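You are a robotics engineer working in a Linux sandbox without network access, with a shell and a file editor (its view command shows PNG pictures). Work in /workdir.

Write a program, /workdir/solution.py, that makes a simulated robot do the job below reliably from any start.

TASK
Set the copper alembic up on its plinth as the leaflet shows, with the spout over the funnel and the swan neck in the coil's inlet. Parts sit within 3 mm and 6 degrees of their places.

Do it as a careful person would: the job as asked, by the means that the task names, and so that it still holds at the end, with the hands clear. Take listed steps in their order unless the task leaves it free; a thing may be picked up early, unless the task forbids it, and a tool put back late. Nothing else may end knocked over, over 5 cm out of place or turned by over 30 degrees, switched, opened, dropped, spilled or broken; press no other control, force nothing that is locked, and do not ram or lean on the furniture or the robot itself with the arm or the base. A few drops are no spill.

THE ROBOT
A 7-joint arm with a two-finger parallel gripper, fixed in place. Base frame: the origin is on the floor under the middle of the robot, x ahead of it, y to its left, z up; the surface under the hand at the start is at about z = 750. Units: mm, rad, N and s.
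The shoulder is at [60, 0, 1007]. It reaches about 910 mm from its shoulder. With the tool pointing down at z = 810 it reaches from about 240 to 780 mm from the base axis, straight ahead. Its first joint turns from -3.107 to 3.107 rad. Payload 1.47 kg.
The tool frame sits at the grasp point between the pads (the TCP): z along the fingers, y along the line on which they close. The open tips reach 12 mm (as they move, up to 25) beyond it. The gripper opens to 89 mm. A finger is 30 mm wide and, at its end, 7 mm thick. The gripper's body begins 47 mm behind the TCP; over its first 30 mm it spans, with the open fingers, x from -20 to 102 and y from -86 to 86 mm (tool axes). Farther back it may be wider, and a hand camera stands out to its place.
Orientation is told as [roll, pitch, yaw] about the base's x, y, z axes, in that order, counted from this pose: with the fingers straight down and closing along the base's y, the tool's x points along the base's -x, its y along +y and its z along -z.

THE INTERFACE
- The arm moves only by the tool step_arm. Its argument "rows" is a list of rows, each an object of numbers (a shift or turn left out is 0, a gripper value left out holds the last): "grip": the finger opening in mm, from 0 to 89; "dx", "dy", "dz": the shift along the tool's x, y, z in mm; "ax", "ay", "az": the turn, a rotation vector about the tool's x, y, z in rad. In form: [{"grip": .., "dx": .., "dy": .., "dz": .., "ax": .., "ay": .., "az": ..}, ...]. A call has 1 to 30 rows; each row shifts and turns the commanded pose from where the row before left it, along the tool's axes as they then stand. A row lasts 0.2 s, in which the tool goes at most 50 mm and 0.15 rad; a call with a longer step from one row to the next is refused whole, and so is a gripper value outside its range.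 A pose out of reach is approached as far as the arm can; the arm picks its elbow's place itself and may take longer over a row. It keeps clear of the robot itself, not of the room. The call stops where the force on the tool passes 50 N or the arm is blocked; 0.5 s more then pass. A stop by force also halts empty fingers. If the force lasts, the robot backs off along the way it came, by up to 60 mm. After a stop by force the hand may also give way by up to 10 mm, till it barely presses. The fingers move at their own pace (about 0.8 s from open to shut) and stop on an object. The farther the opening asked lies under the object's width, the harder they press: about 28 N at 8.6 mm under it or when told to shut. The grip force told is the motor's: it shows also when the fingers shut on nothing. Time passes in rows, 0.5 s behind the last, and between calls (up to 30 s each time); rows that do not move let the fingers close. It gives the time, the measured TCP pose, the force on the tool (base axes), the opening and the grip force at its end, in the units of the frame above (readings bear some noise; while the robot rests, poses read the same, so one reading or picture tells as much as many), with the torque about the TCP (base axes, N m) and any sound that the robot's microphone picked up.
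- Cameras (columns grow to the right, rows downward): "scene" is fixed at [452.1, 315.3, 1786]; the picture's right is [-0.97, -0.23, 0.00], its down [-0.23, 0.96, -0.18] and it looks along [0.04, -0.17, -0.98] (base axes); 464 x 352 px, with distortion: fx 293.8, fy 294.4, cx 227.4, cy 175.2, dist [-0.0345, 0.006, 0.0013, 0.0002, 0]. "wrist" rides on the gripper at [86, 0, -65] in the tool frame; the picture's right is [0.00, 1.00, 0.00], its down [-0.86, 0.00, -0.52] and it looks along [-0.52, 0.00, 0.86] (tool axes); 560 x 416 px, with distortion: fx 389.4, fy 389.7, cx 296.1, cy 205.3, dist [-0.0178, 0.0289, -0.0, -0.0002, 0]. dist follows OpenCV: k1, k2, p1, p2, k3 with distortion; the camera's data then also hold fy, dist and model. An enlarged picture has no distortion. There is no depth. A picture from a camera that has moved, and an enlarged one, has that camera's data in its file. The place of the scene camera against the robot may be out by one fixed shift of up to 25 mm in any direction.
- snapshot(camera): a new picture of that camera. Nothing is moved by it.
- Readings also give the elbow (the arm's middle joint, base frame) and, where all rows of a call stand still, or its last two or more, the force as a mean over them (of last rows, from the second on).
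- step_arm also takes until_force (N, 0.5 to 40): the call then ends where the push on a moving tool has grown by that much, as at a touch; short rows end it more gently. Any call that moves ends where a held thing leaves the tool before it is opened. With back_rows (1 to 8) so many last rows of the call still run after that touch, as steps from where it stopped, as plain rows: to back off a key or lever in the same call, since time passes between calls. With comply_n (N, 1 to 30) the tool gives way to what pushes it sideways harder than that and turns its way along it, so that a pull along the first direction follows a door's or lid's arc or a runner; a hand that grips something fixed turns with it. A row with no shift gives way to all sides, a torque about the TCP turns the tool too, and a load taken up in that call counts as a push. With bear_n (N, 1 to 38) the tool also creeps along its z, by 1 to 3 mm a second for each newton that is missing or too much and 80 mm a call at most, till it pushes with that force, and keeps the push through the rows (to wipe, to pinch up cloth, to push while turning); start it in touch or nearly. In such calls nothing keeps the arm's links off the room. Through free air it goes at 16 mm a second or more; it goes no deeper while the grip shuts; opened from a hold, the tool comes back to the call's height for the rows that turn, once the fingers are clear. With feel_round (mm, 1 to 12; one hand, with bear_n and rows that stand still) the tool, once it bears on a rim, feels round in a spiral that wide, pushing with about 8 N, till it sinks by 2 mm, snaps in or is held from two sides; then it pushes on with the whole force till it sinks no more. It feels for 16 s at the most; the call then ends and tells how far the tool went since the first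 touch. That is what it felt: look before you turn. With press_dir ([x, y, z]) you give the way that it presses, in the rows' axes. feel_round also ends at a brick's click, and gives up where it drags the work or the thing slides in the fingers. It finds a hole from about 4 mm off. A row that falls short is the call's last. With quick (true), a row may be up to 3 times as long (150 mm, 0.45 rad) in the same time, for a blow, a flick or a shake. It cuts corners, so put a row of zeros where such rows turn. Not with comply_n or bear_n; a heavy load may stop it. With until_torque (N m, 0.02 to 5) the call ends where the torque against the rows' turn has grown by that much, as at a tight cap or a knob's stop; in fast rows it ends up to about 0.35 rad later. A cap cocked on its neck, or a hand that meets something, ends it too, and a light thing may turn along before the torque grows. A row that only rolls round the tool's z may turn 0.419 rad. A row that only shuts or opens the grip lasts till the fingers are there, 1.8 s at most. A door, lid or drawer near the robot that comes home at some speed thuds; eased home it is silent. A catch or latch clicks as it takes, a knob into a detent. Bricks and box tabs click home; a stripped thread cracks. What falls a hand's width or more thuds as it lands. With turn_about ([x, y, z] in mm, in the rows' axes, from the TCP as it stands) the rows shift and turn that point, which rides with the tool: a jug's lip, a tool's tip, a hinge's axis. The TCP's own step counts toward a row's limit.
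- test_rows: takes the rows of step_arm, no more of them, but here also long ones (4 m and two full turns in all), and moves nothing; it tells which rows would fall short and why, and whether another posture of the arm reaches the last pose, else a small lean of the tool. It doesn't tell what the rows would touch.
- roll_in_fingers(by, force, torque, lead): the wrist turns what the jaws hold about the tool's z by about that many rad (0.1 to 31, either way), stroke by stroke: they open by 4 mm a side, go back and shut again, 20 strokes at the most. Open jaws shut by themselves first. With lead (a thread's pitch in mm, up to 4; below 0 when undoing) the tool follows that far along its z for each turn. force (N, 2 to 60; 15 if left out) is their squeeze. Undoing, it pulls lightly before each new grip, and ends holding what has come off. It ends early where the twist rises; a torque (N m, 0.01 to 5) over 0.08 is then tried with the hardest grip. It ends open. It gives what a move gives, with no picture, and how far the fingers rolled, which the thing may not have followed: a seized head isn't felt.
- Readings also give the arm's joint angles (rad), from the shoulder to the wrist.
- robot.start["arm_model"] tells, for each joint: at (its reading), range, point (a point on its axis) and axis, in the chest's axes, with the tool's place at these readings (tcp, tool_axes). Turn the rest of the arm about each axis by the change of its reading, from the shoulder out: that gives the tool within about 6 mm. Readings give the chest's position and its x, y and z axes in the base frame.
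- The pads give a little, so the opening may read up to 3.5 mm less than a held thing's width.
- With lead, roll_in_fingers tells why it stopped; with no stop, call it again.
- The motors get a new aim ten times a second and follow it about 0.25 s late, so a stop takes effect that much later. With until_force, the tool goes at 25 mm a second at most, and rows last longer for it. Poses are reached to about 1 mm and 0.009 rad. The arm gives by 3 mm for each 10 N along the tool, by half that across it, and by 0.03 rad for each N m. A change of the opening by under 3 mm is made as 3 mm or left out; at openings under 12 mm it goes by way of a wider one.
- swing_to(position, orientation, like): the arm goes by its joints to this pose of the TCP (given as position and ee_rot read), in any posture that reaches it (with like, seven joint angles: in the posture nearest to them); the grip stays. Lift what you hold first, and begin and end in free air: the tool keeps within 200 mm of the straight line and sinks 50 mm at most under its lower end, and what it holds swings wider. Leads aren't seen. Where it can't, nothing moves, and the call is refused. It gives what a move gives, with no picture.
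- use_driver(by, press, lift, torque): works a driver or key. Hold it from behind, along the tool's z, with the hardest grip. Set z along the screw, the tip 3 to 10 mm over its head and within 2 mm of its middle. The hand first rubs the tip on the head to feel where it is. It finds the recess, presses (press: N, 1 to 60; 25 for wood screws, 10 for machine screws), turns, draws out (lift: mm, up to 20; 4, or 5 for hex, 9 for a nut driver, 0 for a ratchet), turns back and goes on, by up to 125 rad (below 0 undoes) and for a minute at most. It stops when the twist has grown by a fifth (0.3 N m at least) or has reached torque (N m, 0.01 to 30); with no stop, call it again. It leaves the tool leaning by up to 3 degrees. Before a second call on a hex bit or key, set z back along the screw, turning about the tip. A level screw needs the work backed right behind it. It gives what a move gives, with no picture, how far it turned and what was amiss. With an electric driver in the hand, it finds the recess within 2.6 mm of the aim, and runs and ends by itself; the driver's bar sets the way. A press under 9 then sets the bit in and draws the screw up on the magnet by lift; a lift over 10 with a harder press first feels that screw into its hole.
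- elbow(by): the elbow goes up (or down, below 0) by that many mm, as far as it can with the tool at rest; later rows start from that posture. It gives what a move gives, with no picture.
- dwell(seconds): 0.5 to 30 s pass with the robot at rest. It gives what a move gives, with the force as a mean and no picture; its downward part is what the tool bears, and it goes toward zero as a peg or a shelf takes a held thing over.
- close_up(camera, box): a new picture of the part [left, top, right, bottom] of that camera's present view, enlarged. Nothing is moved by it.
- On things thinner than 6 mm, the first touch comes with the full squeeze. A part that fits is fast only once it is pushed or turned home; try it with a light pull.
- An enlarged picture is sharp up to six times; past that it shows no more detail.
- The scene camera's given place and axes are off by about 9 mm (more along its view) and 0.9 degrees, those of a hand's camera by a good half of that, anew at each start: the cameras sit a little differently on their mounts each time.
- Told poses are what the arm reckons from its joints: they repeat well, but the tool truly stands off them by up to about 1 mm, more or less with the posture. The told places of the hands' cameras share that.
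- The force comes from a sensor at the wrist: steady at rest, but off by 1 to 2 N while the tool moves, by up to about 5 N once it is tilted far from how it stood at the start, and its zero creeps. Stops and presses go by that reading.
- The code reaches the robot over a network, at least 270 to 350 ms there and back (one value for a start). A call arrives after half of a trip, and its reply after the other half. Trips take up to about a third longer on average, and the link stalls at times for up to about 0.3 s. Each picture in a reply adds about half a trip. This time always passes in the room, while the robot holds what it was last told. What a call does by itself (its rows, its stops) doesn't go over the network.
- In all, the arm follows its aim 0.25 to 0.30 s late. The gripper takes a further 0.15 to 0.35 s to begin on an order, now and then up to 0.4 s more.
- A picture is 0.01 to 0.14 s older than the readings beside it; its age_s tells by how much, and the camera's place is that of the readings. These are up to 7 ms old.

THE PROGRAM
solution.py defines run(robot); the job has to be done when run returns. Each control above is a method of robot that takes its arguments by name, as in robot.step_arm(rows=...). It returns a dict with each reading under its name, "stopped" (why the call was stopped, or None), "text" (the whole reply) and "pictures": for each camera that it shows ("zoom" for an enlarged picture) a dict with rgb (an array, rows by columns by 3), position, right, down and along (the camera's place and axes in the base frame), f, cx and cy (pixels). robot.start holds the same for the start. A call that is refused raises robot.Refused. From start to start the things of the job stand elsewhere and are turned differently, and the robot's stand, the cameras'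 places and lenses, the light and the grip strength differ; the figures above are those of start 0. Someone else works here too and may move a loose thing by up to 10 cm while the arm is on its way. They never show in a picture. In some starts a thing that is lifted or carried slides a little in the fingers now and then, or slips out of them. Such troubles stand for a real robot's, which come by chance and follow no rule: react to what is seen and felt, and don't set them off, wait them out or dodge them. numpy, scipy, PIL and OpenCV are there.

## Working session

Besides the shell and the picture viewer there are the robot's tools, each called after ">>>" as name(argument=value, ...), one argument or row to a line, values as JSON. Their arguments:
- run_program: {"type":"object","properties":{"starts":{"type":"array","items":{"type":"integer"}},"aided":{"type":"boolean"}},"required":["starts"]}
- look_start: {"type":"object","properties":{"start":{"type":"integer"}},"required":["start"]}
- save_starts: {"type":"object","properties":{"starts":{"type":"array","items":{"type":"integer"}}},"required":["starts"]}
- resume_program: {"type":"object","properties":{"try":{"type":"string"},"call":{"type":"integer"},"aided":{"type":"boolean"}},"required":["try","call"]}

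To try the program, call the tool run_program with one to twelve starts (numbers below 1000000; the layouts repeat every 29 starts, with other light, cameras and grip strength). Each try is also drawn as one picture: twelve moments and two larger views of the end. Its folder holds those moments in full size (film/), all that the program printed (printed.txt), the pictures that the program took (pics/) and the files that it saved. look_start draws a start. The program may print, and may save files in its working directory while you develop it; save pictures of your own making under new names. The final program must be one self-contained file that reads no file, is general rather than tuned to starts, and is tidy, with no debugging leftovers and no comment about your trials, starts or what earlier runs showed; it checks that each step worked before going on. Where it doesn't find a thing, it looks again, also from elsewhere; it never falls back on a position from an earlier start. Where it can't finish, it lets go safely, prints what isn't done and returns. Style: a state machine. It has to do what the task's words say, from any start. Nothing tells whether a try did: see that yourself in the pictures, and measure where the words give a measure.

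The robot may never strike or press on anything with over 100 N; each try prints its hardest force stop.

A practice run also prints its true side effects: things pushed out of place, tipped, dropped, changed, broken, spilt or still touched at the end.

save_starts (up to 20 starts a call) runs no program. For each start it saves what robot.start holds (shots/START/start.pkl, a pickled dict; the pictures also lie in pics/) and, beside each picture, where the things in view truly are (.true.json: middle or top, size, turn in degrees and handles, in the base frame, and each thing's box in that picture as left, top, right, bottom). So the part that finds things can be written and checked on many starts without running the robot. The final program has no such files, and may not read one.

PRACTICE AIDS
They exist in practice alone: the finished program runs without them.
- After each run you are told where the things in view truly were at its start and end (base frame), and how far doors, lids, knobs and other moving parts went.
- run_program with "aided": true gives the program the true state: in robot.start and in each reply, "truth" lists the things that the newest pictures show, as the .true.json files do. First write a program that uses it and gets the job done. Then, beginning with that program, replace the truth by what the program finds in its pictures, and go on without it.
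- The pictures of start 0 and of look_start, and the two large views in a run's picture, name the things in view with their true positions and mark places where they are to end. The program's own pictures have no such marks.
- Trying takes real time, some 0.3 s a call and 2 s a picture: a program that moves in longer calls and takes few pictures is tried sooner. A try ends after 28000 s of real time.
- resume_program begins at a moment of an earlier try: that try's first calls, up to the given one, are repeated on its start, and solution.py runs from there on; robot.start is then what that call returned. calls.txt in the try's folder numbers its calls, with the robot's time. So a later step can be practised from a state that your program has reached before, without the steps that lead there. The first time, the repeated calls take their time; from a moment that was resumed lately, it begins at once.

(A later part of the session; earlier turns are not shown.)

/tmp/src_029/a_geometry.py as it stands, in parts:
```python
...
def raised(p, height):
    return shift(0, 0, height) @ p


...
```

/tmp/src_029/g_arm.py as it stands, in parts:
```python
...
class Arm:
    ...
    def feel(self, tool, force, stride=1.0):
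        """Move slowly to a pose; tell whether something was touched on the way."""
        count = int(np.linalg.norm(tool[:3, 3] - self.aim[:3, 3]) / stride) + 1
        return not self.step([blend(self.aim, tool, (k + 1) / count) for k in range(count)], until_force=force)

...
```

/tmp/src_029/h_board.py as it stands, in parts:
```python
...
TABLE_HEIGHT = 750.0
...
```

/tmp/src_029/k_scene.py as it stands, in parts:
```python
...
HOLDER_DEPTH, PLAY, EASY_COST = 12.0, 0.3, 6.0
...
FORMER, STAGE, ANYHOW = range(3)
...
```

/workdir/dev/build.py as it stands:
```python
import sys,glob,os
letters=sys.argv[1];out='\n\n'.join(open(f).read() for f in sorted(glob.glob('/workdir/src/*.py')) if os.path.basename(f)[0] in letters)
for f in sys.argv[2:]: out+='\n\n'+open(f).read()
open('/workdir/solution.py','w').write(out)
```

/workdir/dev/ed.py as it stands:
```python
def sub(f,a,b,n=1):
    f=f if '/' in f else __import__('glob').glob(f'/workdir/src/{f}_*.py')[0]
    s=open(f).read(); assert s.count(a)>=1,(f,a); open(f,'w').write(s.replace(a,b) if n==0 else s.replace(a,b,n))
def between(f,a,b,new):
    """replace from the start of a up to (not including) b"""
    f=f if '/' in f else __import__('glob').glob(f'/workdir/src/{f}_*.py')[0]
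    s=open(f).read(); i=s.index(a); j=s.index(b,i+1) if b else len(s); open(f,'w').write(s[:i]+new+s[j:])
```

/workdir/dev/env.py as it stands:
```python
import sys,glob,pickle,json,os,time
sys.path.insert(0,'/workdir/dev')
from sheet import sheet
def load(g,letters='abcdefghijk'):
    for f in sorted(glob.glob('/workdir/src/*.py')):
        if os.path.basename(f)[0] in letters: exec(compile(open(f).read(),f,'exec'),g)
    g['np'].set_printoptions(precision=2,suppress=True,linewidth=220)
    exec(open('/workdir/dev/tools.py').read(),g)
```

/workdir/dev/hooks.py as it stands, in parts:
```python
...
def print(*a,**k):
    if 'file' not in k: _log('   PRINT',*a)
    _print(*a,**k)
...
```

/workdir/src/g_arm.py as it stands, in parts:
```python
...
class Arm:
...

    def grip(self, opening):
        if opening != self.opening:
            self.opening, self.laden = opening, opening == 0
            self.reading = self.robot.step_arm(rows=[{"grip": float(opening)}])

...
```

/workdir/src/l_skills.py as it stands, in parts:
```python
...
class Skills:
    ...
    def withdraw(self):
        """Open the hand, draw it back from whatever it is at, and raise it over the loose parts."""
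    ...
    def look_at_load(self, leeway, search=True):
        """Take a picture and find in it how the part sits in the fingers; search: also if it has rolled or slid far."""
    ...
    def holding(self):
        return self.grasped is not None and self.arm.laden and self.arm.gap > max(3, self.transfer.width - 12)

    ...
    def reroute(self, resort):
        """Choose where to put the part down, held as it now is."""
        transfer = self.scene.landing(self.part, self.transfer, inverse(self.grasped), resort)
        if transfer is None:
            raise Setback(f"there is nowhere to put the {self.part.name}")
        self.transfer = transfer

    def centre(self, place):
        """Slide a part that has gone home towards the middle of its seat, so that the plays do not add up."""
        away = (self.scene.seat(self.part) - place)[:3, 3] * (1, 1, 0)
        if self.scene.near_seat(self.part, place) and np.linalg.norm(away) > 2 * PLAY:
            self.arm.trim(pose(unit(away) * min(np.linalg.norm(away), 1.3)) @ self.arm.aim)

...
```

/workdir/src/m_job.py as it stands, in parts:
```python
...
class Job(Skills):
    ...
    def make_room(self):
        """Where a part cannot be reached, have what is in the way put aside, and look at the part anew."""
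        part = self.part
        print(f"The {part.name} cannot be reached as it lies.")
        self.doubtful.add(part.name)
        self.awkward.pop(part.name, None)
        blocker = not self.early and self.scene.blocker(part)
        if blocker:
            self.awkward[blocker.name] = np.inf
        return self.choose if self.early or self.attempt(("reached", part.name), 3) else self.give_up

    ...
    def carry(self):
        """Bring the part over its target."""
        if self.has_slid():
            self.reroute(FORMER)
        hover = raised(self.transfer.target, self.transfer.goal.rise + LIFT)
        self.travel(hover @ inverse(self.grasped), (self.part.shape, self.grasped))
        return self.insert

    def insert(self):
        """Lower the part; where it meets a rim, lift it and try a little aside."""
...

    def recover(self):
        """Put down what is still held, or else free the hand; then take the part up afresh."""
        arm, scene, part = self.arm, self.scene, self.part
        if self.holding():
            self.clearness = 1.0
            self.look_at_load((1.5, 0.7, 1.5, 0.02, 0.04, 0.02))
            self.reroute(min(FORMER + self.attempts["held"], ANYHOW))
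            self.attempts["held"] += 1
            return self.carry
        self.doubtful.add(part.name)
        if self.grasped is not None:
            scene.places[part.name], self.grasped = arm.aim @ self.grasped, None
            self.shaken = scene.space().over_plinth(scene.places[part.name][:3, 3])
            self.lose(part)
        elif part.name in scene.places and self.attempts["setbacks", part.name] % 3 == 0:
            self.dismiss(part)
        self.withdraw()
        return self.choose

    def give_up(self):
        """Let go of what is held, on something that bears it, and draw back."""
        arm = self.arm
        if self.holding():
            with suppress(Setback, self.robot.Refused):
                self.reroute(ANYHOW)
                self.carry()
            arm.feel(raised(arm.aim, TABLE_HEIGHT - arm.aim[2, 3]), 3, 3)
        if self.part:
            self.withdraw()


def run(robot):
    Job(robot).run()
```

```bash
cd /workdir; python dev/show.py 030_start1047 3 1.0 f14 f15:0 f23 v33 f26 v37; tail -12 runs/030_start1047/log.txt | cut -c1-200
```

```text
gripper_force: 16.1
joint angles: [0.707, 0.291, -0.003, 2.009, 0.007, 0.843, 0.016]
elbow: [162.2, 87.0, 1272.9]
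joints allow a turn about the tool's z of: [3.142, -3.665]
chest position: [-0.0, -0.0, 1006.8]
chest axes: [[1.0, 0.0, 0.0], [0.0, 1.0, 0
 206.6 #102    !! Setback('the arm stopped: stopped in row 1: the held thing left the tool; the commanded pose is now the measured one') 
 212.1 #103    feel touched=True left[ 0.5  0.1 44.1] df[-0.3 -0.2  0.4] 
 214.8 #104    feel touched=False left[-0.67  0.78  1.  ] df[ 0.   0.1 -0.3] 
 218.5 #105    feel touched=False left[-0.17 -0.02  0.4 ] df[-0.1  0.   0.1] 
 218.5 #105    PRINT Not on its seat: stove ring, boiler, column, sieve, helmet, pedestal, phial, funnel, bucket, coil, swan neck, thermometer
 218.5 #105 END cpu 87 rss 277
```

View /workdir/view/a.png

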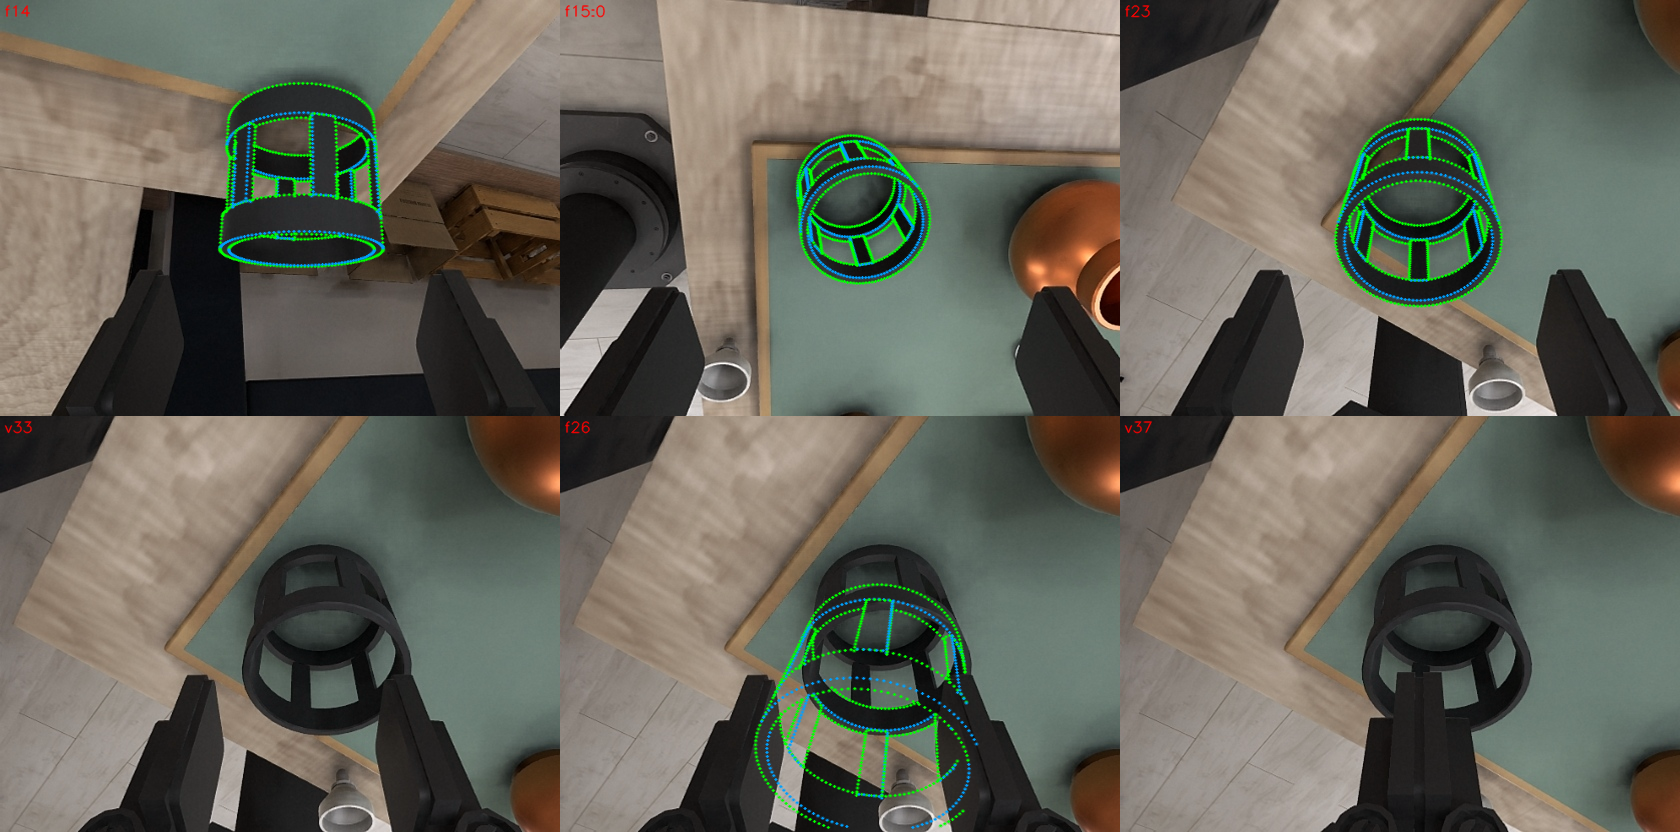

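```bash
cd /workdir; grep -c "cannot be made out" runs/0[12]*/log.txt | grep -v ":0"; cp solution.py /tmp/solution_030.py; cat > solution.py <<'E'
def run(robot):
    a = robot.step_arm(rows=[{"dz": -20.0, "grip": 60.0}])
    b = robot.snapshot(camera="wrist")
    for r in (a, b):
        print({k: v for k, v in r.items() if k not in ("pictures", "text", "truth")})
E
```

```text
(no output)
```

>>> run_program(
  starts=[1],
  aided=true,
)

```text
start 1: the program ran to its end; ended at 2 s after 2 calls; force stops 0; side effects: none; picture: runs/031_start1/film.png
truly, at the start (base frame, mm): spirit burner middle [651.0, 127.0, 779.0], turned 150.0 degrees; stove ring middle [400.0, 283.0, 785.0], turned -166.0 degrees; copper boiler middle [518.0, 346.0, 792.0], turned 168.0 degrees; copper column middle [636.0, 278.0, 783.0], turned -128.0 degrees; petal sieve middle [420.0, -58.0, 786.0], turned 6.0 degrees; onion helmet middle [488.0, 211.0, 789.0], turned 105.0 degrees; cooler pedestal middle [461.0, -136.0, 802.0], turned -87.0 degrees; receiver phial middle [525.0, -247.0, 785.0], turned -67.0 degrees; phial funnel middle [379.0, -336.0, 776.0], turned 61.0 degrees; cooling bucket middle [473.0, -388.0, 786.0], turned 3.0 degrees; cooling coil middle [322.0, -181.0, 792.0], turned 20.0 degrees; swan neck pipe middle [629.0, -248.0, 801.0], turned -90.0 degrees; dial thermometer middle [677.0, -320.0, 772.0], turned 77.0 degrees; alembic kit board middle [506.0, 0.0, 783.0], turned -90.0 degrees; walnut plinth middle [554.0, 0.0, 769.0], turned -90.0 degrees
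truly, at the end (base frame, mm): spirit burner middle [651.0, 127.0, 779.0], turned 150.0 degrees; stove ring middle [400.0, 283.0, 785.0], turned -166.0 degrees; copper boiler middle [518.0, 346.0, 792.0], turned 168.0 degrees; copper column middle [636.0, 278.0, 783.0], turned -128.0 degrees; petal sieve middle [420.0, -58.0, 786.0], turned 6.0 degrees; onion helmet middle [488.0, 211.0, 789.0], turned 105.0 degrees; cooler pedestal middle [461.0, -136.0, 802.0], turned -87.0 degrees; receiver phial middle [525.0, -247.0, 785.0], turned -67.0 degrees; phial funnel middle [379.0, -336.0, 776.0], turned 61.0 degrees; cooling bucket middle [473.0, -388.0, 786.0], turned 3.0 degrees; cooling coil middle [322.0, -181.0, 792.0], turned 20.0 degrees; swan neck pipe middle [629.0, -248.0, 801.0], turned -90.0 degrees; dial thermometer middle [677.0, -320.0, 772.0], turned 77.0 degrees; alembic kit board middle [506.0, 0.0, 783.0], turned -90.0 degrees; walnut plinth middle [554.0, 0.0, 769.0], turned -90.0 degrees
{'stopped': None, 'time_s': 1.5, 'position': [417.6, -8.9, 1072.1], 'ee_rot': [0.002, -0.002, 0.0], 'ft_force': [-0.2, -0.1, -0.3], 'torque': [0.01, -0.04, -0.01], 'finger_gap': 60.0, 'gripper_force': 0.1, 'joint angles': [-1.41, -0.881, 0.881, 2.089, 0.646, 1.682, 2.471], 'elbow': [67.1, 208.9, 1219.1], "joints allow a turn about the tool's z of": [1.222, -6.109], 'chest position': [0.1, -0.0, 1007.0], 'chest axes': [[1.0, 0.0, 0.0], [0.0, 1.0, 0.0], [0.0, 0.0, 1.0]]}
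{'stopped': None, 'taken': ''}
```

```bash
cd /workdir; cp /tmp/solution_030.py solution.py; grep -h "centre" runs/030_start104[589]/log.txt | cut -c1-140 | head -45; grep -h "PRINT\|own " runs/030_*/log.txt | cut -c1-140 | awk '/own/{if ($NF<0.55) print; next} {print}'
```

```text
 116.8 #53    centre away[ 0.52  0.29 -0.24] moved[ 0.12 -0.11 -0.03] calls 0 df[0. 0. 0.]
 209.7 #103    centre away[-0.15 -0.25 -0.32] moved[-0.05 -0.26  0.3 ] calls 0 df[0. 0. 0.]
 253.0 #129    centre away[-0.55  0.02 -0.29] moved[ 0.08 -0.13  0.09] calls 0 df[0. 0. 0.]
 294.4 #153    centre away[-0.37 -0.   -0.02] moved[0.14 0.15 0.37] calls 0 df[0. 0. 0.]
 352.6 #183    centre away[ 0.25  0.46 -0.25] moved[ 0.03 -0.04 -0.22] calls 0 df[0. 0. 0.]
 415.8 #217    centre away[-0.43 -0.06 -0.16] moved[ 0.27 -0.19  0.06] calls 0 df[0. 0. 0.]
 461.2 #245    centre away[ 0.07 -0.08 -0.31] moved[ 0.01 -0.23  0.21] calls 0 df[0. 0. 0.]
 509.3 #276    centre away[-0.17  0.61 -0.19] moved[-0.26  1.07  0.74] calls 3 df[ 0.2 -0.7 -0.2]
 553.5 #301    centre away[ 0.21 -0.52 -0.24] moved[0.13 0.22 0.12] calls 0 df[0. 0. 0.]
 598.2 #324    centre away[-0.04 -0.41 -0.5 ] moved[-0.04 -0.31  0.03] calls 0 df[0. 0. 0.]
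 803.5 #417    centre away[ 0.52 -0.24 -0.53] moved[ 0.31 -0.22  0.19] calls 0 df[0. 0. 0.]
 865.8 #450    centre away[-0.21  0.1  -0.83] moved[-0.24 -0.03  0.12] calls 0 df[0. 0. 0.]
 948.1 #493    centre away[ 0.37 -0.06 -0.5 ] moved[-0.05 -0.22 -0.22] calls 0 df[0. 0. 0.]
 114.8 #53    centre away[-0.27  0.19 -0.82] moved[ 0.13  0.2  -0.14] calls 0 df[0. 0. 0.]
 161.5 #78    centre away[-0.31  0.28 -0.09] moved[ 0.1  -0.02 -0.02] calls 0 df[0. 0. 0.]
 206.5 #105    centre away[-1.01  0.34 -0.22] moved[-1.13  0.05  0.04] calls 3 df[ 0.1  0.2 -0.4]
 252.8 #133    centre away[ 0.43 -0.34 -0.35] moved[-0.15  0.16 -0.25] calls 0 df[0. 0. 0.]
 310.4 #161    centre away[ 0.19  1.43 -0.05] moved[ 0.28  1.31 -0.18] calls 1 df[ 0.1 -0.4 -0.7]
 367.4 #191    centre away[-0.27  0.93  0.16] moved[-0.58  0.95  0.3 ] calls 1 df[-0.1 -0.2 -0.7]
 410.6 #216    centre away[ 0.09  0.27 -0.06] moved[0.02 0.18 0.08] calls 0 df[0. 0. 0.]
 459.5 #245    centre away[-0.03 -0.34 -0.15] moved[-0.18 -0.03 -0.19] calls 0 df[0. 0. 0.]
 508.0 #271    centre away[-0.17 -0.24 -0.32] moved[-0.12 -0.17 -0.1 ] calls 0 df[0. 0. 0.]
 559.9 #299    centre away[-0.73  0.21 -0.49] moved[-0.35  1.05  0.62] calls 3 df[ 0.1 -0.3 -1.3]
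 634.7 #336    centre away[-1.42 -0.37 -0.81] moved[-1.34 -0.82 -0.04] calls 3 df[ 0.1  0.6 -0.9]
 688.4 #366    centre away[-0.43 -0.23 -0.15] moved[ 0.24 -0.14 -0.2 ] calls 0 df[0. 0. 0.]
 745.2 #395    centre away[ 44.59 388.89 226.77] moved[ 0.06  0.28 -0.22] calls 0 df[0. 0. 0.]
 796.0 #422    centre away[-0.1  -0.38 -0.8 ] moved[ 0.02 -0.   -0.22] calls 0 df[0. 0. 0.]
 115.3 #53    centre away[-0.38 -0.22  0.17] moved[-0.02  0.01 -0.07] calls 0 df[0. 0. 0.]
 161.6 #80    centre away[-0.77  0.09  0.05] moved[-1.26  0.72 -0.02] calls 3 df[-0.6 -0.4  0. ]
 205.6 #106    centre away[-0.98 -0.69 -0.17] moved[-1.58 -0.28  0.14] calls 3 df[ 1.   0.2 -0.9]
 253.5 #136    centre away[ 0.61 -0.36 -0.11] moved[ 0.7  -0.63  0.01] calls 2 df[-0.3  0.1 -0.1]
 311.2 #165    centre away[-0.04 -0.1   0.5 ] moved[-0.26  0.06  0.25] calls 0 df[0. 0. 0.]
 423.9 #241    centre away[-0.91  1.28 -0.02] moved[-1.02  1.05  0.08] calls 1 df[ 0.2 -0.1 -0.2]
 466.9 #268    centre away[-0.51 -0.82 -0.29] moved[-0.04 -0.34 -0.22] calls 3 df[ 0.3 -0.4 -0.9]
 510.6 #294    centre away[-0.55  0.36 -0.22] moved[-0.46  0.43  0.18] calls 3 df[-0.5 -0.7 -0.1]
 561.0 #324    centre away[-0.01 -0.61 -0.44] moved[ 0.13  0.26 -0.18] calls 3 df[-0.2  0.  -0.5]
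 606.8 #350    centre away[-0.94  0.35 -0.4 ] moved[-1.05  0.24 -0.02] calls 1 df[0.2 0.3 0. ]
 719.9 #405    centre away[ 0.31  0.03 -0.31] moved[ 0.2   0.03 -0.01] calls 0 df[0. 0. 0.]
 782.7 #439    centre away[ 0.87 -0.43  0.04] moved[0.57 0.6  0.05] calls 3 df[-0.1  0.3 -0.2]
 840.9 #471    centre away[ 45.22 390.58 227.38] moved[0.14 0.05 0.07] calls 0 df[0. 0. 0.]
 897.6 #504    centre away[-0.19 -0.75  0.23] moved[ 0.02 -1.78  0.05] calls 3 df[ 0.3  0.3 -0.3]
 150.6 #71    PRINT carry: the arm stopped: stopped in row 7: the held thing left the tool; the commanded pose is now the measured one
 150.6 #71    PRINT The stove ring is not where it was.
 644.7 #347    PRINT carry: the arm stopped: stopped in row 11: the held thing left the tool; the commanded pose is now the measured one
 644.7 #347    PRINT The coil is not where it was.
 881.2 #458    PRINT The thermometer is not where it was.
 976.1 #507    PRINT The alembic is set up.
 149.2 #70    PRINT grasp: the arm stopped: stopped in row 7: the held thing left the tool; the commanded pose is now the measured one
 149.2 #70    PRINT The stove ring is not where it was.
 193.1 #94    PRINT grasp: the stove ring cannot be made out in the fingers
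 193.1 #95    PRINT recover: the stove ring cannot be made out in the fingers
 193.1 #96    PRINT recover: the stove ring cannot be made out in the fingers
 193.1 #97    PRINT recover: the stove ring cannot be made out in the fingers
 193.1 #98    PRINT recover: the stove ring cannot be made out in the fingers
 193.1 #99    PRINT recover: the stove ring cannot be made out in the fingers
 193.1 #100    PRINT recover: the stove ring cannot be made out in the fingers
 193.1 #101    PRINT recover: the stove ring cannot be made out in the fingers
 218.5 #105    PRINT Not on its seat: stove ring, boiler, column, sieve, helmet, pedestal, phial, funnel, bucket, coil, swan neck, thermomet
 821.1 #434    PRINT The alembic is set up.
 637.5 #367    PRINT grasp: things have changed round the coil
 924.2 #518    PRINT The alembic is set up.
 529.3 #279    PRINT grasp: things have changed round the bucket
 855.5 #453    PRINT The alembic is set up.
 183.9 #92    PRINT grasp: the arm stopped: stopped in row 5: the held thing left the tool; the commanded pose is now the measured one
 183.9 #92    PRINT The boiler is not where it was.
 845.8 #458    PRINT The alembic is set up.
 841.3 #453    PRINT The alembic is set up.
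 852.5 #448    PRINT The alembic is set up.
 864.3 #470    PRINT The alembic is set up.
 424.5 #230    PRINT grasp: things have changed round the pedestal
 855.4 #455    PRINT The alembic is set up.
 325.1 #168    PRINT The helmet is not where it was.
 971.5 #531    PRINT The alembic is set up.
 878.0 #479    PRINT The alembic is set up.
```

```bash
cd /workdir; python - <<'E'
import sys; sys.path.insert(0,'dev')
from ed import *
sub('g','''    def grip(self, opening):''','''    def settle(self):
        """Let the fingers come to rest, and read them anew."""
        self.reading = self.robot.dwell(seconds=1.0)

    def grip(self, opening):''')
sub('l','np.linalg.norm(away) > 2 * PLAY','np.linalg.norm(away) > 3 * PLAY')
between('m','    def recover(self):','        self.doubtful.add(part.name)\n        if self.grasped','''    def recover(self):
        """Put down what is still held, or else free the hand; then take the part up afresh."""
        arm, scene, part = self.arm, self.scene, self.part
        arm.settle()
        if self.holding():
            with suppress(Setback):
                self.clearness = 1.0
                self.look_at_load((1.5, 0.7, 1.5, 0.02, 0.04, 0.02))
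                self.reroute(min(FORMER + self.attempts["held"], ANYHOW))
                self.attempts["held"] += 1
                return self.carry
            self.set_down()
''')
between('m','    def give_up(self):','def run(robot)','''    def give_up(self):
        """Let go of what is held, on something that bears it, and draw back."""
        if self.holding():
            self.set_down()
        if self.part:
            self.withdraw()

    def set_down(self):
        """Lower what is held by feel, on a free spot if one can be reached."""
        with suppress(Setback, self.robot.Refused):
            self.reroute(ANYHOW)
            self.carry()
        if self.holding():
            self.arm.feel(raised(self.arm.aim, TABLE_HEIGHT - self.arm.aim[2, 3]), 3, 3)


''')
E
awk '/ 865.8 #450/{p=1} p' runs/030_start1045/log.txt | grep -v "look_at_load" | cut -c1-190 | head -30;  grep -B12 -A12 "PRINT The helmet" runs/030_start1058/log.txt | cut -c1-190
```

```text
 865.8 #450    centre away[-0.21  0.1  -0.83] moved[-0.24 -0.03  0.12] calls 0 df[0. 0. 0.]
 865.8 #450 RELEASE swan neck
 867.9 #451    grip 19.6 gap 19.6 force 0.2 f[-0.8 -0.4  0.2] dz 0.1 q[ 0.12  0.33  0.05  1.48 -0.26  1.65  1.65]
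 870.5 #452 CHECK swan neck
 870.5 #453    fit221 group 12 v[145] sup 0.42 n 2759 d[ 0.25 -0.01] r-0.10
 870.5 #453    fit222 check           swan neck   v[145] sup 0.73 n  347 d[-0.33 -0.08  0.19] r[-0.01 -0.09 -0.04]
 870.5 #453    placed off[ 0.28 -0.39  0.18] misfit[0.75 0.06 0.23] 
 870.5 #453 INSPECT swan neck
 881.2 #458    fit223 group 12 v[146, 147] sup 0.40 n 5888 d[-0.04  0.16] r-0.02
 881.2 #458    fit224 <genexpr>       swan neck   v[146, 147] sup 0.67 n  734 d[ 0.07 -0.64 -0.5 ] r[0.06 0.71 0.28]
 881.2 #458    own swan neck 0.80
 881.2 #458    fit225 check_others    thermometer v[146] sup 0.15 n  105 d[ 1.34 -0.03  0.12] r[0.4  0.   0.17]
 881.2 #458    PRINT The thermometer is not where it was.
 881.2 #458    seen 
 881.2 #458 SEARCH thermometer
 893.7 #466    found [148, 149, 150, 151] [('thermometer', 0.53, array([ 675.46, -318.52,  772.95]), '')]
 893.7 #466 INSPECT thermometer
 903.1 #470    fit226 <genexpr>       thermometer v[152, 153] sup 0.57 n  284 d[ 0.08 -0.33 -0.08] r[ 0.16 -0.24  0.14]
 907.0 #472    fit227 faced           thermometer v[152, 153, 154] sup 0.48 n  519 d[ 0.02  0.49 -0.05] r[-0.65  0.57 -0.25]
 907.0 #472    fit228 faced           thermometer v[152, 153, 154] sup 0.51 n  481 d[ 0.09  0.5  -0.01] r[-0.96  0.18 -0.04]
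 907.0 #472    ticks v154 0.4 cos 0.82
 907.0 #472    ticks v154 0.5 cos -0.82
 907.0 #472    plan cost 4.8 w28 lean 20>20 src[ 676.63 -318.53  749.76] tilt 0 dst[553.3   89.57 989.6 ] tcp[ 0.    6.42 48.64]
 907.0 #472    seen 
 907.0 #472 GRASP thermometer
 912.0 #475    fit229 grasp           thermometer v[155] sup 0.59 n  174 d[-0.01  0.03 -0.01] r[-0.06  0.08  0.01]
 914.1 #476    feel touched=False left[0.26 0.01 0.14] df[ 0.1 -0.5 -0.5] 
 916.7 #477    feel touched=False left[ 0.19 -0.5   0.06] df[0.  0.4 0.1] 
 918.6 #478    grip 0 gap 27.9 force 27.4 f[-0.9  0.1  0.5] dz -0.2 q[-0.46  0.73 -0.03  1.61  0.25  0.47  2.68]
 920.6 #480 CARRY thermometer
 306.2 #158    fit65 look_at_load    sieve       v[53] sup 0.68 n  123 d[-0.01 -0.05 -0.  ] r[ 0.01  0.05 -0.01]
 308.5 #159    centre away[-0.29 -0.92 -0.02] moved[-0.28 -0.75  0.12] calls 1 df[0.1 0.4 2.4]
 308.5 #159 RELEASE sieve
 310.8 #160    grip 24.0 gap 24.5 force 0.1 f[0.6 0.  0.4] dz -0.3 q[ 0.29  0.43 -0.06  1.46  0.02  1.42 -0.04]
 313.2 #161 CHECK sieve
 313.2 #162    fit66 group 5 v[54] sup 0.63 n 2036 d[-0.01 -0.03] r0.00
 313.2 #162    fit67 check           sieve       v[54] sup 0.59 n  174 d[ 0.41 -0.08 -0.05] r[-0.07 -0.11 -0.  ]
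 313.2 #162    placed off[ 0.12  0.46 -0.05] misfit[0.43 0.05 0.11] 
 313.2 #162 INSPECT helmet
 325.1 #168    fit68 <genexpr>       helmet      v[55, 56] sup 0.34 n  556 d[-1.32  0.16  2.4 ] r[ 0.79  0.1  -0.13]
 325.1 #168    found [55, 56] [('helmet', 0.58, array([791.2 , 312.88, 782.14]), '')]
 325.1 #168    fit69 <genexpr>       helmet      v[55, 56] sup 0.35 n  563 d[-0.02  0.09  0.25] r[ 0.04 -0.2   0.02]
 325.1 #168    PRINT The helmet is not where it was.
 325.1 #168    seen 
 325.1 #168 SEARCH helmet
 336.1 #176    found [57, 58, 59, 60] [('helmet', 0.64, array([793.85, 312.54, 776.87]), '')]
 336.1 #176 INSPECT helmet
 345.9 #180    fit70 <genexpr>       helmet      v[61, 62] sup 0.61 n  899 d[-0.01  0.26  0.52] r[-0.15 -0.67 -0.39]
 345.9 #180    plan cost 9.4 w57 lean 28>28 src[773.2  312.76 790.44] tilt 122 dst[592.58 302.15 800.23] tcp[ 0.    6.21 11.24]
 345.9 #180    seen 
 345.9 #180 GRASP helmet
 357.5 #183    fit71 grasp           helmet      v[63] sup 0.59 n  538 d[-0.18 -0.57 -0.64] r[ 0.09 -0.65  0.31]
 359.5 #184    feel touched=False left[ 0.92 -0.37  0.69] df[-0.2  0.2  0. ] 
 362.0 #185    feel touched=False left[ 0.74 -0.25  0.33] df[-0.1  0.   0. ] 
 363.9 #186    grip 0 gap 57.7 force 27.4 f[0.6 0.  0.3] dz -0.2 q[ 0.41  1.1   0.04  1.02 -0.42  0.61 -2.42]
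```

```bash
cd /workdir && python dev/build.py abcdefghijklm dev/hooks.py && wc solution.py && python -c "import ast;ast.parse(open('solution.py').read())" && cat src/m_job.py
```

```text
  2523  14646 127014 solution.py
# ---------------------------------------------------------- the state machine

MAX_ATTEMPTS, MAX_SETBACKS, TIME_LIMIT = 20, 8, 3000.0
TABLE_SPOTS = (560, 80), (520, -220), (420, 380), (380, 0)
BOARD_SPOTS = (-300, -160), (-100, -160), (100, -160), (300, -160), (300, 80), (100, 80), (-100, 80), (-300, 80)
RIM_SPOTS = (-380, 220), (-130, 250), (420, 60), (420, -220), (150, -270), (-150, -270), (-400, -60)
AROUND = np.array([(-60, -60, 0), (60, -60, 0), (60, 60, 0), (-60, 60, 0)])
PROBES = [0 * X, *(1.4 * heading(k * np.pi / 3) for k in range(6)),
          *(2.5 * heading((k + 0.5) * np.pi / 3) for k in range(6))]


class Job(Skills):
    """Each state is a method that returns the next state, or None at the end.

    find_plinth, survey, then for each part: choose, inspect, grasp, carry, insert, release, check; at last review.
    A missing part leads to search, one that is hemmed in to make_room, and a failed step to recover or give_up.
    """

    def __init__(self, robot):
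        super().__init__(robot)
        self.awkward = {}  # the costs of the parts that would be hard to reach once the still has grown
        self.early = False  # whether the part at hand is only being put aside
        self.shaken = False  # whether something may have fallen on the still

    def run(self):
        state = self.find_plinth
        while state:
            try:
                state = state()
            except Exception as trouble:
                print(f"{state.__name__}: {trouble}")
                state = self.after_setback(state)
            if state and self.arm.reading["time_s"] > TIME_LIMIT:
                state = self.give_up
        amiss = [name for name, part in PARTS.items() if not (self.scene and self.scene.fits(part, 1.3))]
        print("Not on its seat: " + ", ".join(amiss) if amiss else "The alembic is set up.")

    def after_setback(self, state):
        """The state that follows one that has failed."""
        if state == self.give_up:
            return None
        if not self.attempt(("setbacks", self.part and self.part.name), MAX_SETBACKS):
            return self.give_up
        return self.recover if self.part else self.find_plinth

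    def find_plinth(self):
        """Look over the table from high up till the plinth shows."""
        arm = self.arm
        if not self.attempt("plinth", 3):
            return self.give_up
        arm.glide(raised(arm.aim, 1220 - arm.aim[2, 3]), stride=45)
        for spot in TABLE_SPOTS:
            arm.swing(vantages(np.array([*spot, TABLE_HEIGHT]), 600, 0.54, 0)[0])
            plinth = spot_plinth(arm.look())
            if plinth is not None:
                plinth = pose(plinth[:3, 3]) @ turn(np.arctan2(plinth[1, 0], plinth[0, 0]) * Z)
                self.scene = Scene(plinth, plinth)
                return self.survey
        raise Setback("the plinth is not to be seen")

    def survey(self):
        """Calibrate the camera on the plinth and the board, and find the leaflet and the parts."""
        scene, arm = self.scene, self.arm
        close = self.views_of([scene.plinth[:3, 3]], 270,
                              ((0.3, -2.2), (0.6, -1.2), (1.2, 0), (0, 0), (0.6, 1.2), (0.3, 2.2)))
        wide = self.board_views(BOARD_SPOTS)
        mount, board, plinth, fit = calibrate(close + wide, scene.plinth)
        if fit.support < 0.4:
            raise Setback("the board does not look as it should")
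        arm.mount, scene.board, scene.plinth = mount, board, plinth
        for view in wide:
            view.pose = view.told @ mount
        self.mat = mat_tint(wide, board)
        scene.leaflet = Survey(wide, board, self.mat).leaflet()
        self.lost = dict.fromkeys(PARTS)
        self.note(self.sightings(wide, scene.to_do()))
        for part in scene.to_do():
            if part.name in scene.places:
                transfer = scene.when_due(part).plan(part)
                if transfer is None or transfer.cost > EASY_COST:
                    self.awkward[part.name] = transfer.cost if transfer else np.inf
        return self.choose

    def choose(self):
        """Turn to the leaflet's next part, or to an awkward one that had better be put aside first."""
        to_do = self.scene.to_do()
        if not to_do:
            return self.review
        self.part, self.early = to_do[0], False
        if self.part.name not in self.scene.places:
            if self.attempts["searched", self.part.name] > 3:
                return self.give_up
            self.lost.setdefault(self.part.name)
        if self.lost:
            return self.search
        if self.shaken:
            return self.review
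        for part in to_do[1:]:
            transfer = part.name in self.awkward and part.name in self.scene.places and self.scene.plan_ahead(part)
            if transfer and transfer.cost < self.awkward[part.name] - 1:
                self.part, self.early = part, True
                break
        return self.inspect

    def search(self):
        """Look for the lost parts: round their last places, then over the board, then beyond its rim."""
        scene, strictness = self.scene, max(0.55, 0.88 - 0.12 * self.attempts["searched", self.part.name])
        for name, last in list(self.lost.items()):
            if last is not None and scene.space().over_plinth(last):
                self.note(self.perched(PARTS[name]))
            if last is not None and name in self.lost:
                views = self.views_of((*last[:2], TABLE_HEIGHT) + AROUND, 340)
                self.note(self.sightings(views, [PARTS[name]], strictness))
        views = []
        for spots in (BOARD_SPOTS, RIM_SPOTS):
            if self.lost:
                views += self.board_views(spots)
                self.note(self.sightings(views, scene.to_do(), strictness))
        self.attempts.update(("searched", name) for name in self.lost)
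        self.lost.clear()
        return self.choose

    def inspect(self):
        """Measure the part from close by and, unless it is on its seat, plan its transfer."""
        scene, part = self.scene, self.part
        if not self.attempt(part.name, MAX_ATTEMPTS):
            return self.give_up
        views = self.close_views(apply(scene.places[part.name], part.shape.middle))
        on_seat = scene.near_seat(part, scene.places[part.name])
        if on_seat:
            scene.register(views, part)
        guess = scene.places[part.name]
        place, fit = self.locate(views, part, guess)
        if not on_seat and (fit.support < SURE or part.name in self.doubtful):
            self.doubtful.discard(part.name)
            for seen in self.sightings(views, [part], 0.7):
                place, fit = best_fit([(place, fit), self.locate(views, part, seen.place)])
        if fit.support < least_support(part) or on_seat and self.stands_out(views, part, place) < ABSENT:
            self.dismiss(part)
            return self.choose
        scene.places[part.name] = place
        self.check_others(views, part)
        if self.lost or np.linalg.norm(apply(place, part.shape.middle) - apply(guess, part.shape.middle)) > 30:
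            return self.choose
        if part.name == "thermometer":
            scene.places[part.name] = self.faced(views, part, place)
        if scene.seated(part):
            return self.choose
        self.transfer = scene.plan_ahead(part) if self.early else scene.plan(part)
        return self.grasp if self.transfer else self.make_room

    def make_room(self):
        """Where a part cannot be reached, have what is in the way put aside, and look at the part anew."""
        part = self.part
        print(f"The {part.name} cannot be reached as it lies.")
        self.doubtful.add(part.name)
        self.awkward.pop(part.name, None)
        blocker = not self.early and self.scene.blocker(part)
        if blocker:
            self.awkward[blocker.name] = np.inf
        return self.choose if self.early or self.attempt(("reached", part.name), 3) else self.give_up

    def grasp(self):
        """Take a last look at the part, close the fingers on it and lift it."""
        arm, part, transfer = self.arm, self.part, self.transfer
        arm.grip(transfer.width + SLACK)
        self.travel(transfer.source @ transfer.hold @ BACK)
        views = [arm.look()]
        place, fit = self.refit(views, part, transfer.source, (1, 1, 0.5, 0.01, 0.01, 0.015), (2, 1, 0.5))
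        self.check_others(views, part)
        if fit.support < least_support(part) - 0.05 or self.lost:
            raise Setback(f"things have changed round the {part.name}")
        tool = place @ transfer.hold
        touched = arm.feel(tool @ shift(0, 0, -30), 7, 5) or arm.feel(tool, 7, 4)
        if touched and np.linalg.norm((arm.aim - tool)[:3, 3]) > 2:
            raise Setback(f"the hand met something at the {part.name}")
        arm.grip(0)
        if not -4.5 < arm.gap - transfer.width < 2:
            raise Setback(f"the {part.name} is not in the fingers")
        self.grasped, self.clearness = inverse(tool_of(arm.reading)) @ place, fit.support
        self.awkward.pop(part.name, None)
        self.attempts["held"] = 0
        arm.follow([self.scene.space(part).lift(tool, transfer.width, (part.shape, self.grasped), transfer.lift)], 18)
        self.look_at_load((1.0, 0.7, 1.0, 0.02, 0.03, 0.02))
        return self.carry

    def carry(self):
        """Bring the part over its target."""
        if self.has_slid():
            self.reroute(FORMER)
        hover = raised(self.transfer.target, self.transfer.goal.rise + LIFT)
        self.travel(hover @ inverse(self.grasped), (self.part.shape, self.grasped))
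        return self.insert

    def insert(self):
        """Lower the part; where it meets a rim, lift it and try a little aside."""
        arm, part, goal = self.arm, self.part, self.transfer.goal
        views = [self.look_at_load((0.8, 0.4, 0.8, 0.01, 0.025, 0.01))]
        if self.has_slid():
            return self.carry
        tool = self.apparent_target(views) @ inverse(self.grasped)
        arm.glide(raised(tool, goal.rise + 12), raised(tool, goal.sink + 8), stride=10)
        for aside in PROBES if goal.sink else PROBES[:1]:
            views = [views[0], self.look_at_load((0.4, 0.3, 0.4, 0.005, 0.01, 0.005))]
            if self.has_slid():
                arm.glide(raised(arm.aim, goal.rise + LIFT - goal.sink - 8))
                return self.carry
            target = self.apparent_target(views)
            tool = pose(aside) @ target @ inverse(self.grasped)
            arm.glide(raised(tool, goal.sink + 3))
            arm.trim(raised(tool, goal.sink + 3))
            if arm.creep(raised(tool, -3), 3) and 2 < (arm.aim - tool)[2, 3] < goal.sink - 3:
                arm.creep(raised(tool, -2), 6)
            self.look_at_load((0.4, 0.3, 0.4, 0.005, 0.01, 0.005), search=False)
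            place = arm.aim @ self.grasped
            short, tilt = (place - target)[2, 3], angle_between(place[:3, 2], target[:3, 2])
            if goal.sink and short < min(6, goal.sink / 2) and tilt < 0.07:
                self.centre(place)
                self.scene.places[part.name] = pose(target[:3, 3], place[:3, :3])
                return self.release
            if not goal.sink and short < 8:
                self.scene.places[part.name] = goal.final.places[0] @ inverse(goal.places[0]) @ place
                return self.release
            arm.glide(raised(arm.aim, goal.sink + 8 - short), stride=5)
        arm.glide(raised(arm.aim, goal.rise + LIFT - goal.sink - 8))
        raise Setback(f"the {part.name} does not go home")

    def release(self):
        """Open the fingers and draw them back."""
        self.arm.grip(self.transfer.width + SLACK)
        self.grasped = None
        self.arm.glide(self.arm.aim @ BACK, stride=8)
        return self.check

    def check(self):
        """See where the part has come to rest; on its seat it is inspected too, unless one picture makes all plain."""
        scene, part, views = self.scene, self.part, [self.arm.look()]
        if scene.near_seat(part, scene.places[part.name]):
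            scene.seatings[part.name] += 1
            scene.register(views, part)
        scene.places[part.name], fit = self.refit(views, part, scene.places[part.name],
                                                  (0.7, 0.7, 0.3, 0.005, 0.005, 0.02), (1.5, 0.8, 0.4))
        self.early = False
        return self.inspect if scene.seated(part) and (part.folds == 1 or fit.support < PLAIN) else self.choose

    def review(self):
        """Look the still over from the front, to see that what was seated still is."""
        scene, self.shaken = self.scene, False
        views = self.views_of(apply(scene.plinth, [(-70, 0, 170), (60, 0, 110)]), 290, ((1.5, 0),))
        bearing = set()
        for part in filter(scene.seated, reversed(PARTS.values())):
            fit = self.refit(views, part, scene.places[part.name], (1, 1, 0.5, 0.01, 0.01, 0.02), (2, 1, 0.6))[1]
            if part.name in bearing or (fit.length > 100 and fit.support > ABSENT):
                bearing.update(part.bearers)
            elif fit.length > 100 and self.attempt(("missed", part.name), 2):
                self.lose(part)
        return self.choose if scene.to_do() else None

    def recover(self):
        """Put down what is still held, or else free the hand; then take the part up afresh."""
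        arm, scene, part = self.arm, self.scene, self.part
        arm.settle()
        if self.holding():
            with suppress(Setback):
                self.clearness = 1.0
                self.look_at_load((1.5, 0.7, 1.5, 0.02, 0.04, 0.02))
                self.reroute(min(FORMER + self.attempts["held"], ANYHOW))
                self.attempts["held"] += 1
                return self.carry
            self.set_down()
        self.doubtful.add(part.name)
        if self.grasped is not None:
            scene.places[part.name], self.grasped = arm.aim @ self.grasped, None
            self.shaken = scene.space().over_plinth(scene.places[part.name][:3, 3])
            self.lose(part)
        elif part.name in scene.places and self.attempts["setbacks", part.name] % 3 == 0:
            self.dismiss(part)
        self.withdraw()
        return self.choose

    def give_up(self):
        """Let go of what is held, on something that bears it, and draw back."""
        if self.holding():
            self.set_down()
        if self.part:
            self.withdraw()

    def set_down(self):
        """Lower what is held by feel, on a free spot if one can be reached."""
        with suppress(Setback, self.robot.Refused):
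            self.reroute(ANYHOW)
            self.carry()
        if self.holding():
            self.arm.feel(raised(self.arm.aim, TABLE_HEIGHT - self.arm.aim[2, 3]), 3, 3)


def run(robot):
    Job(robot).run()
```

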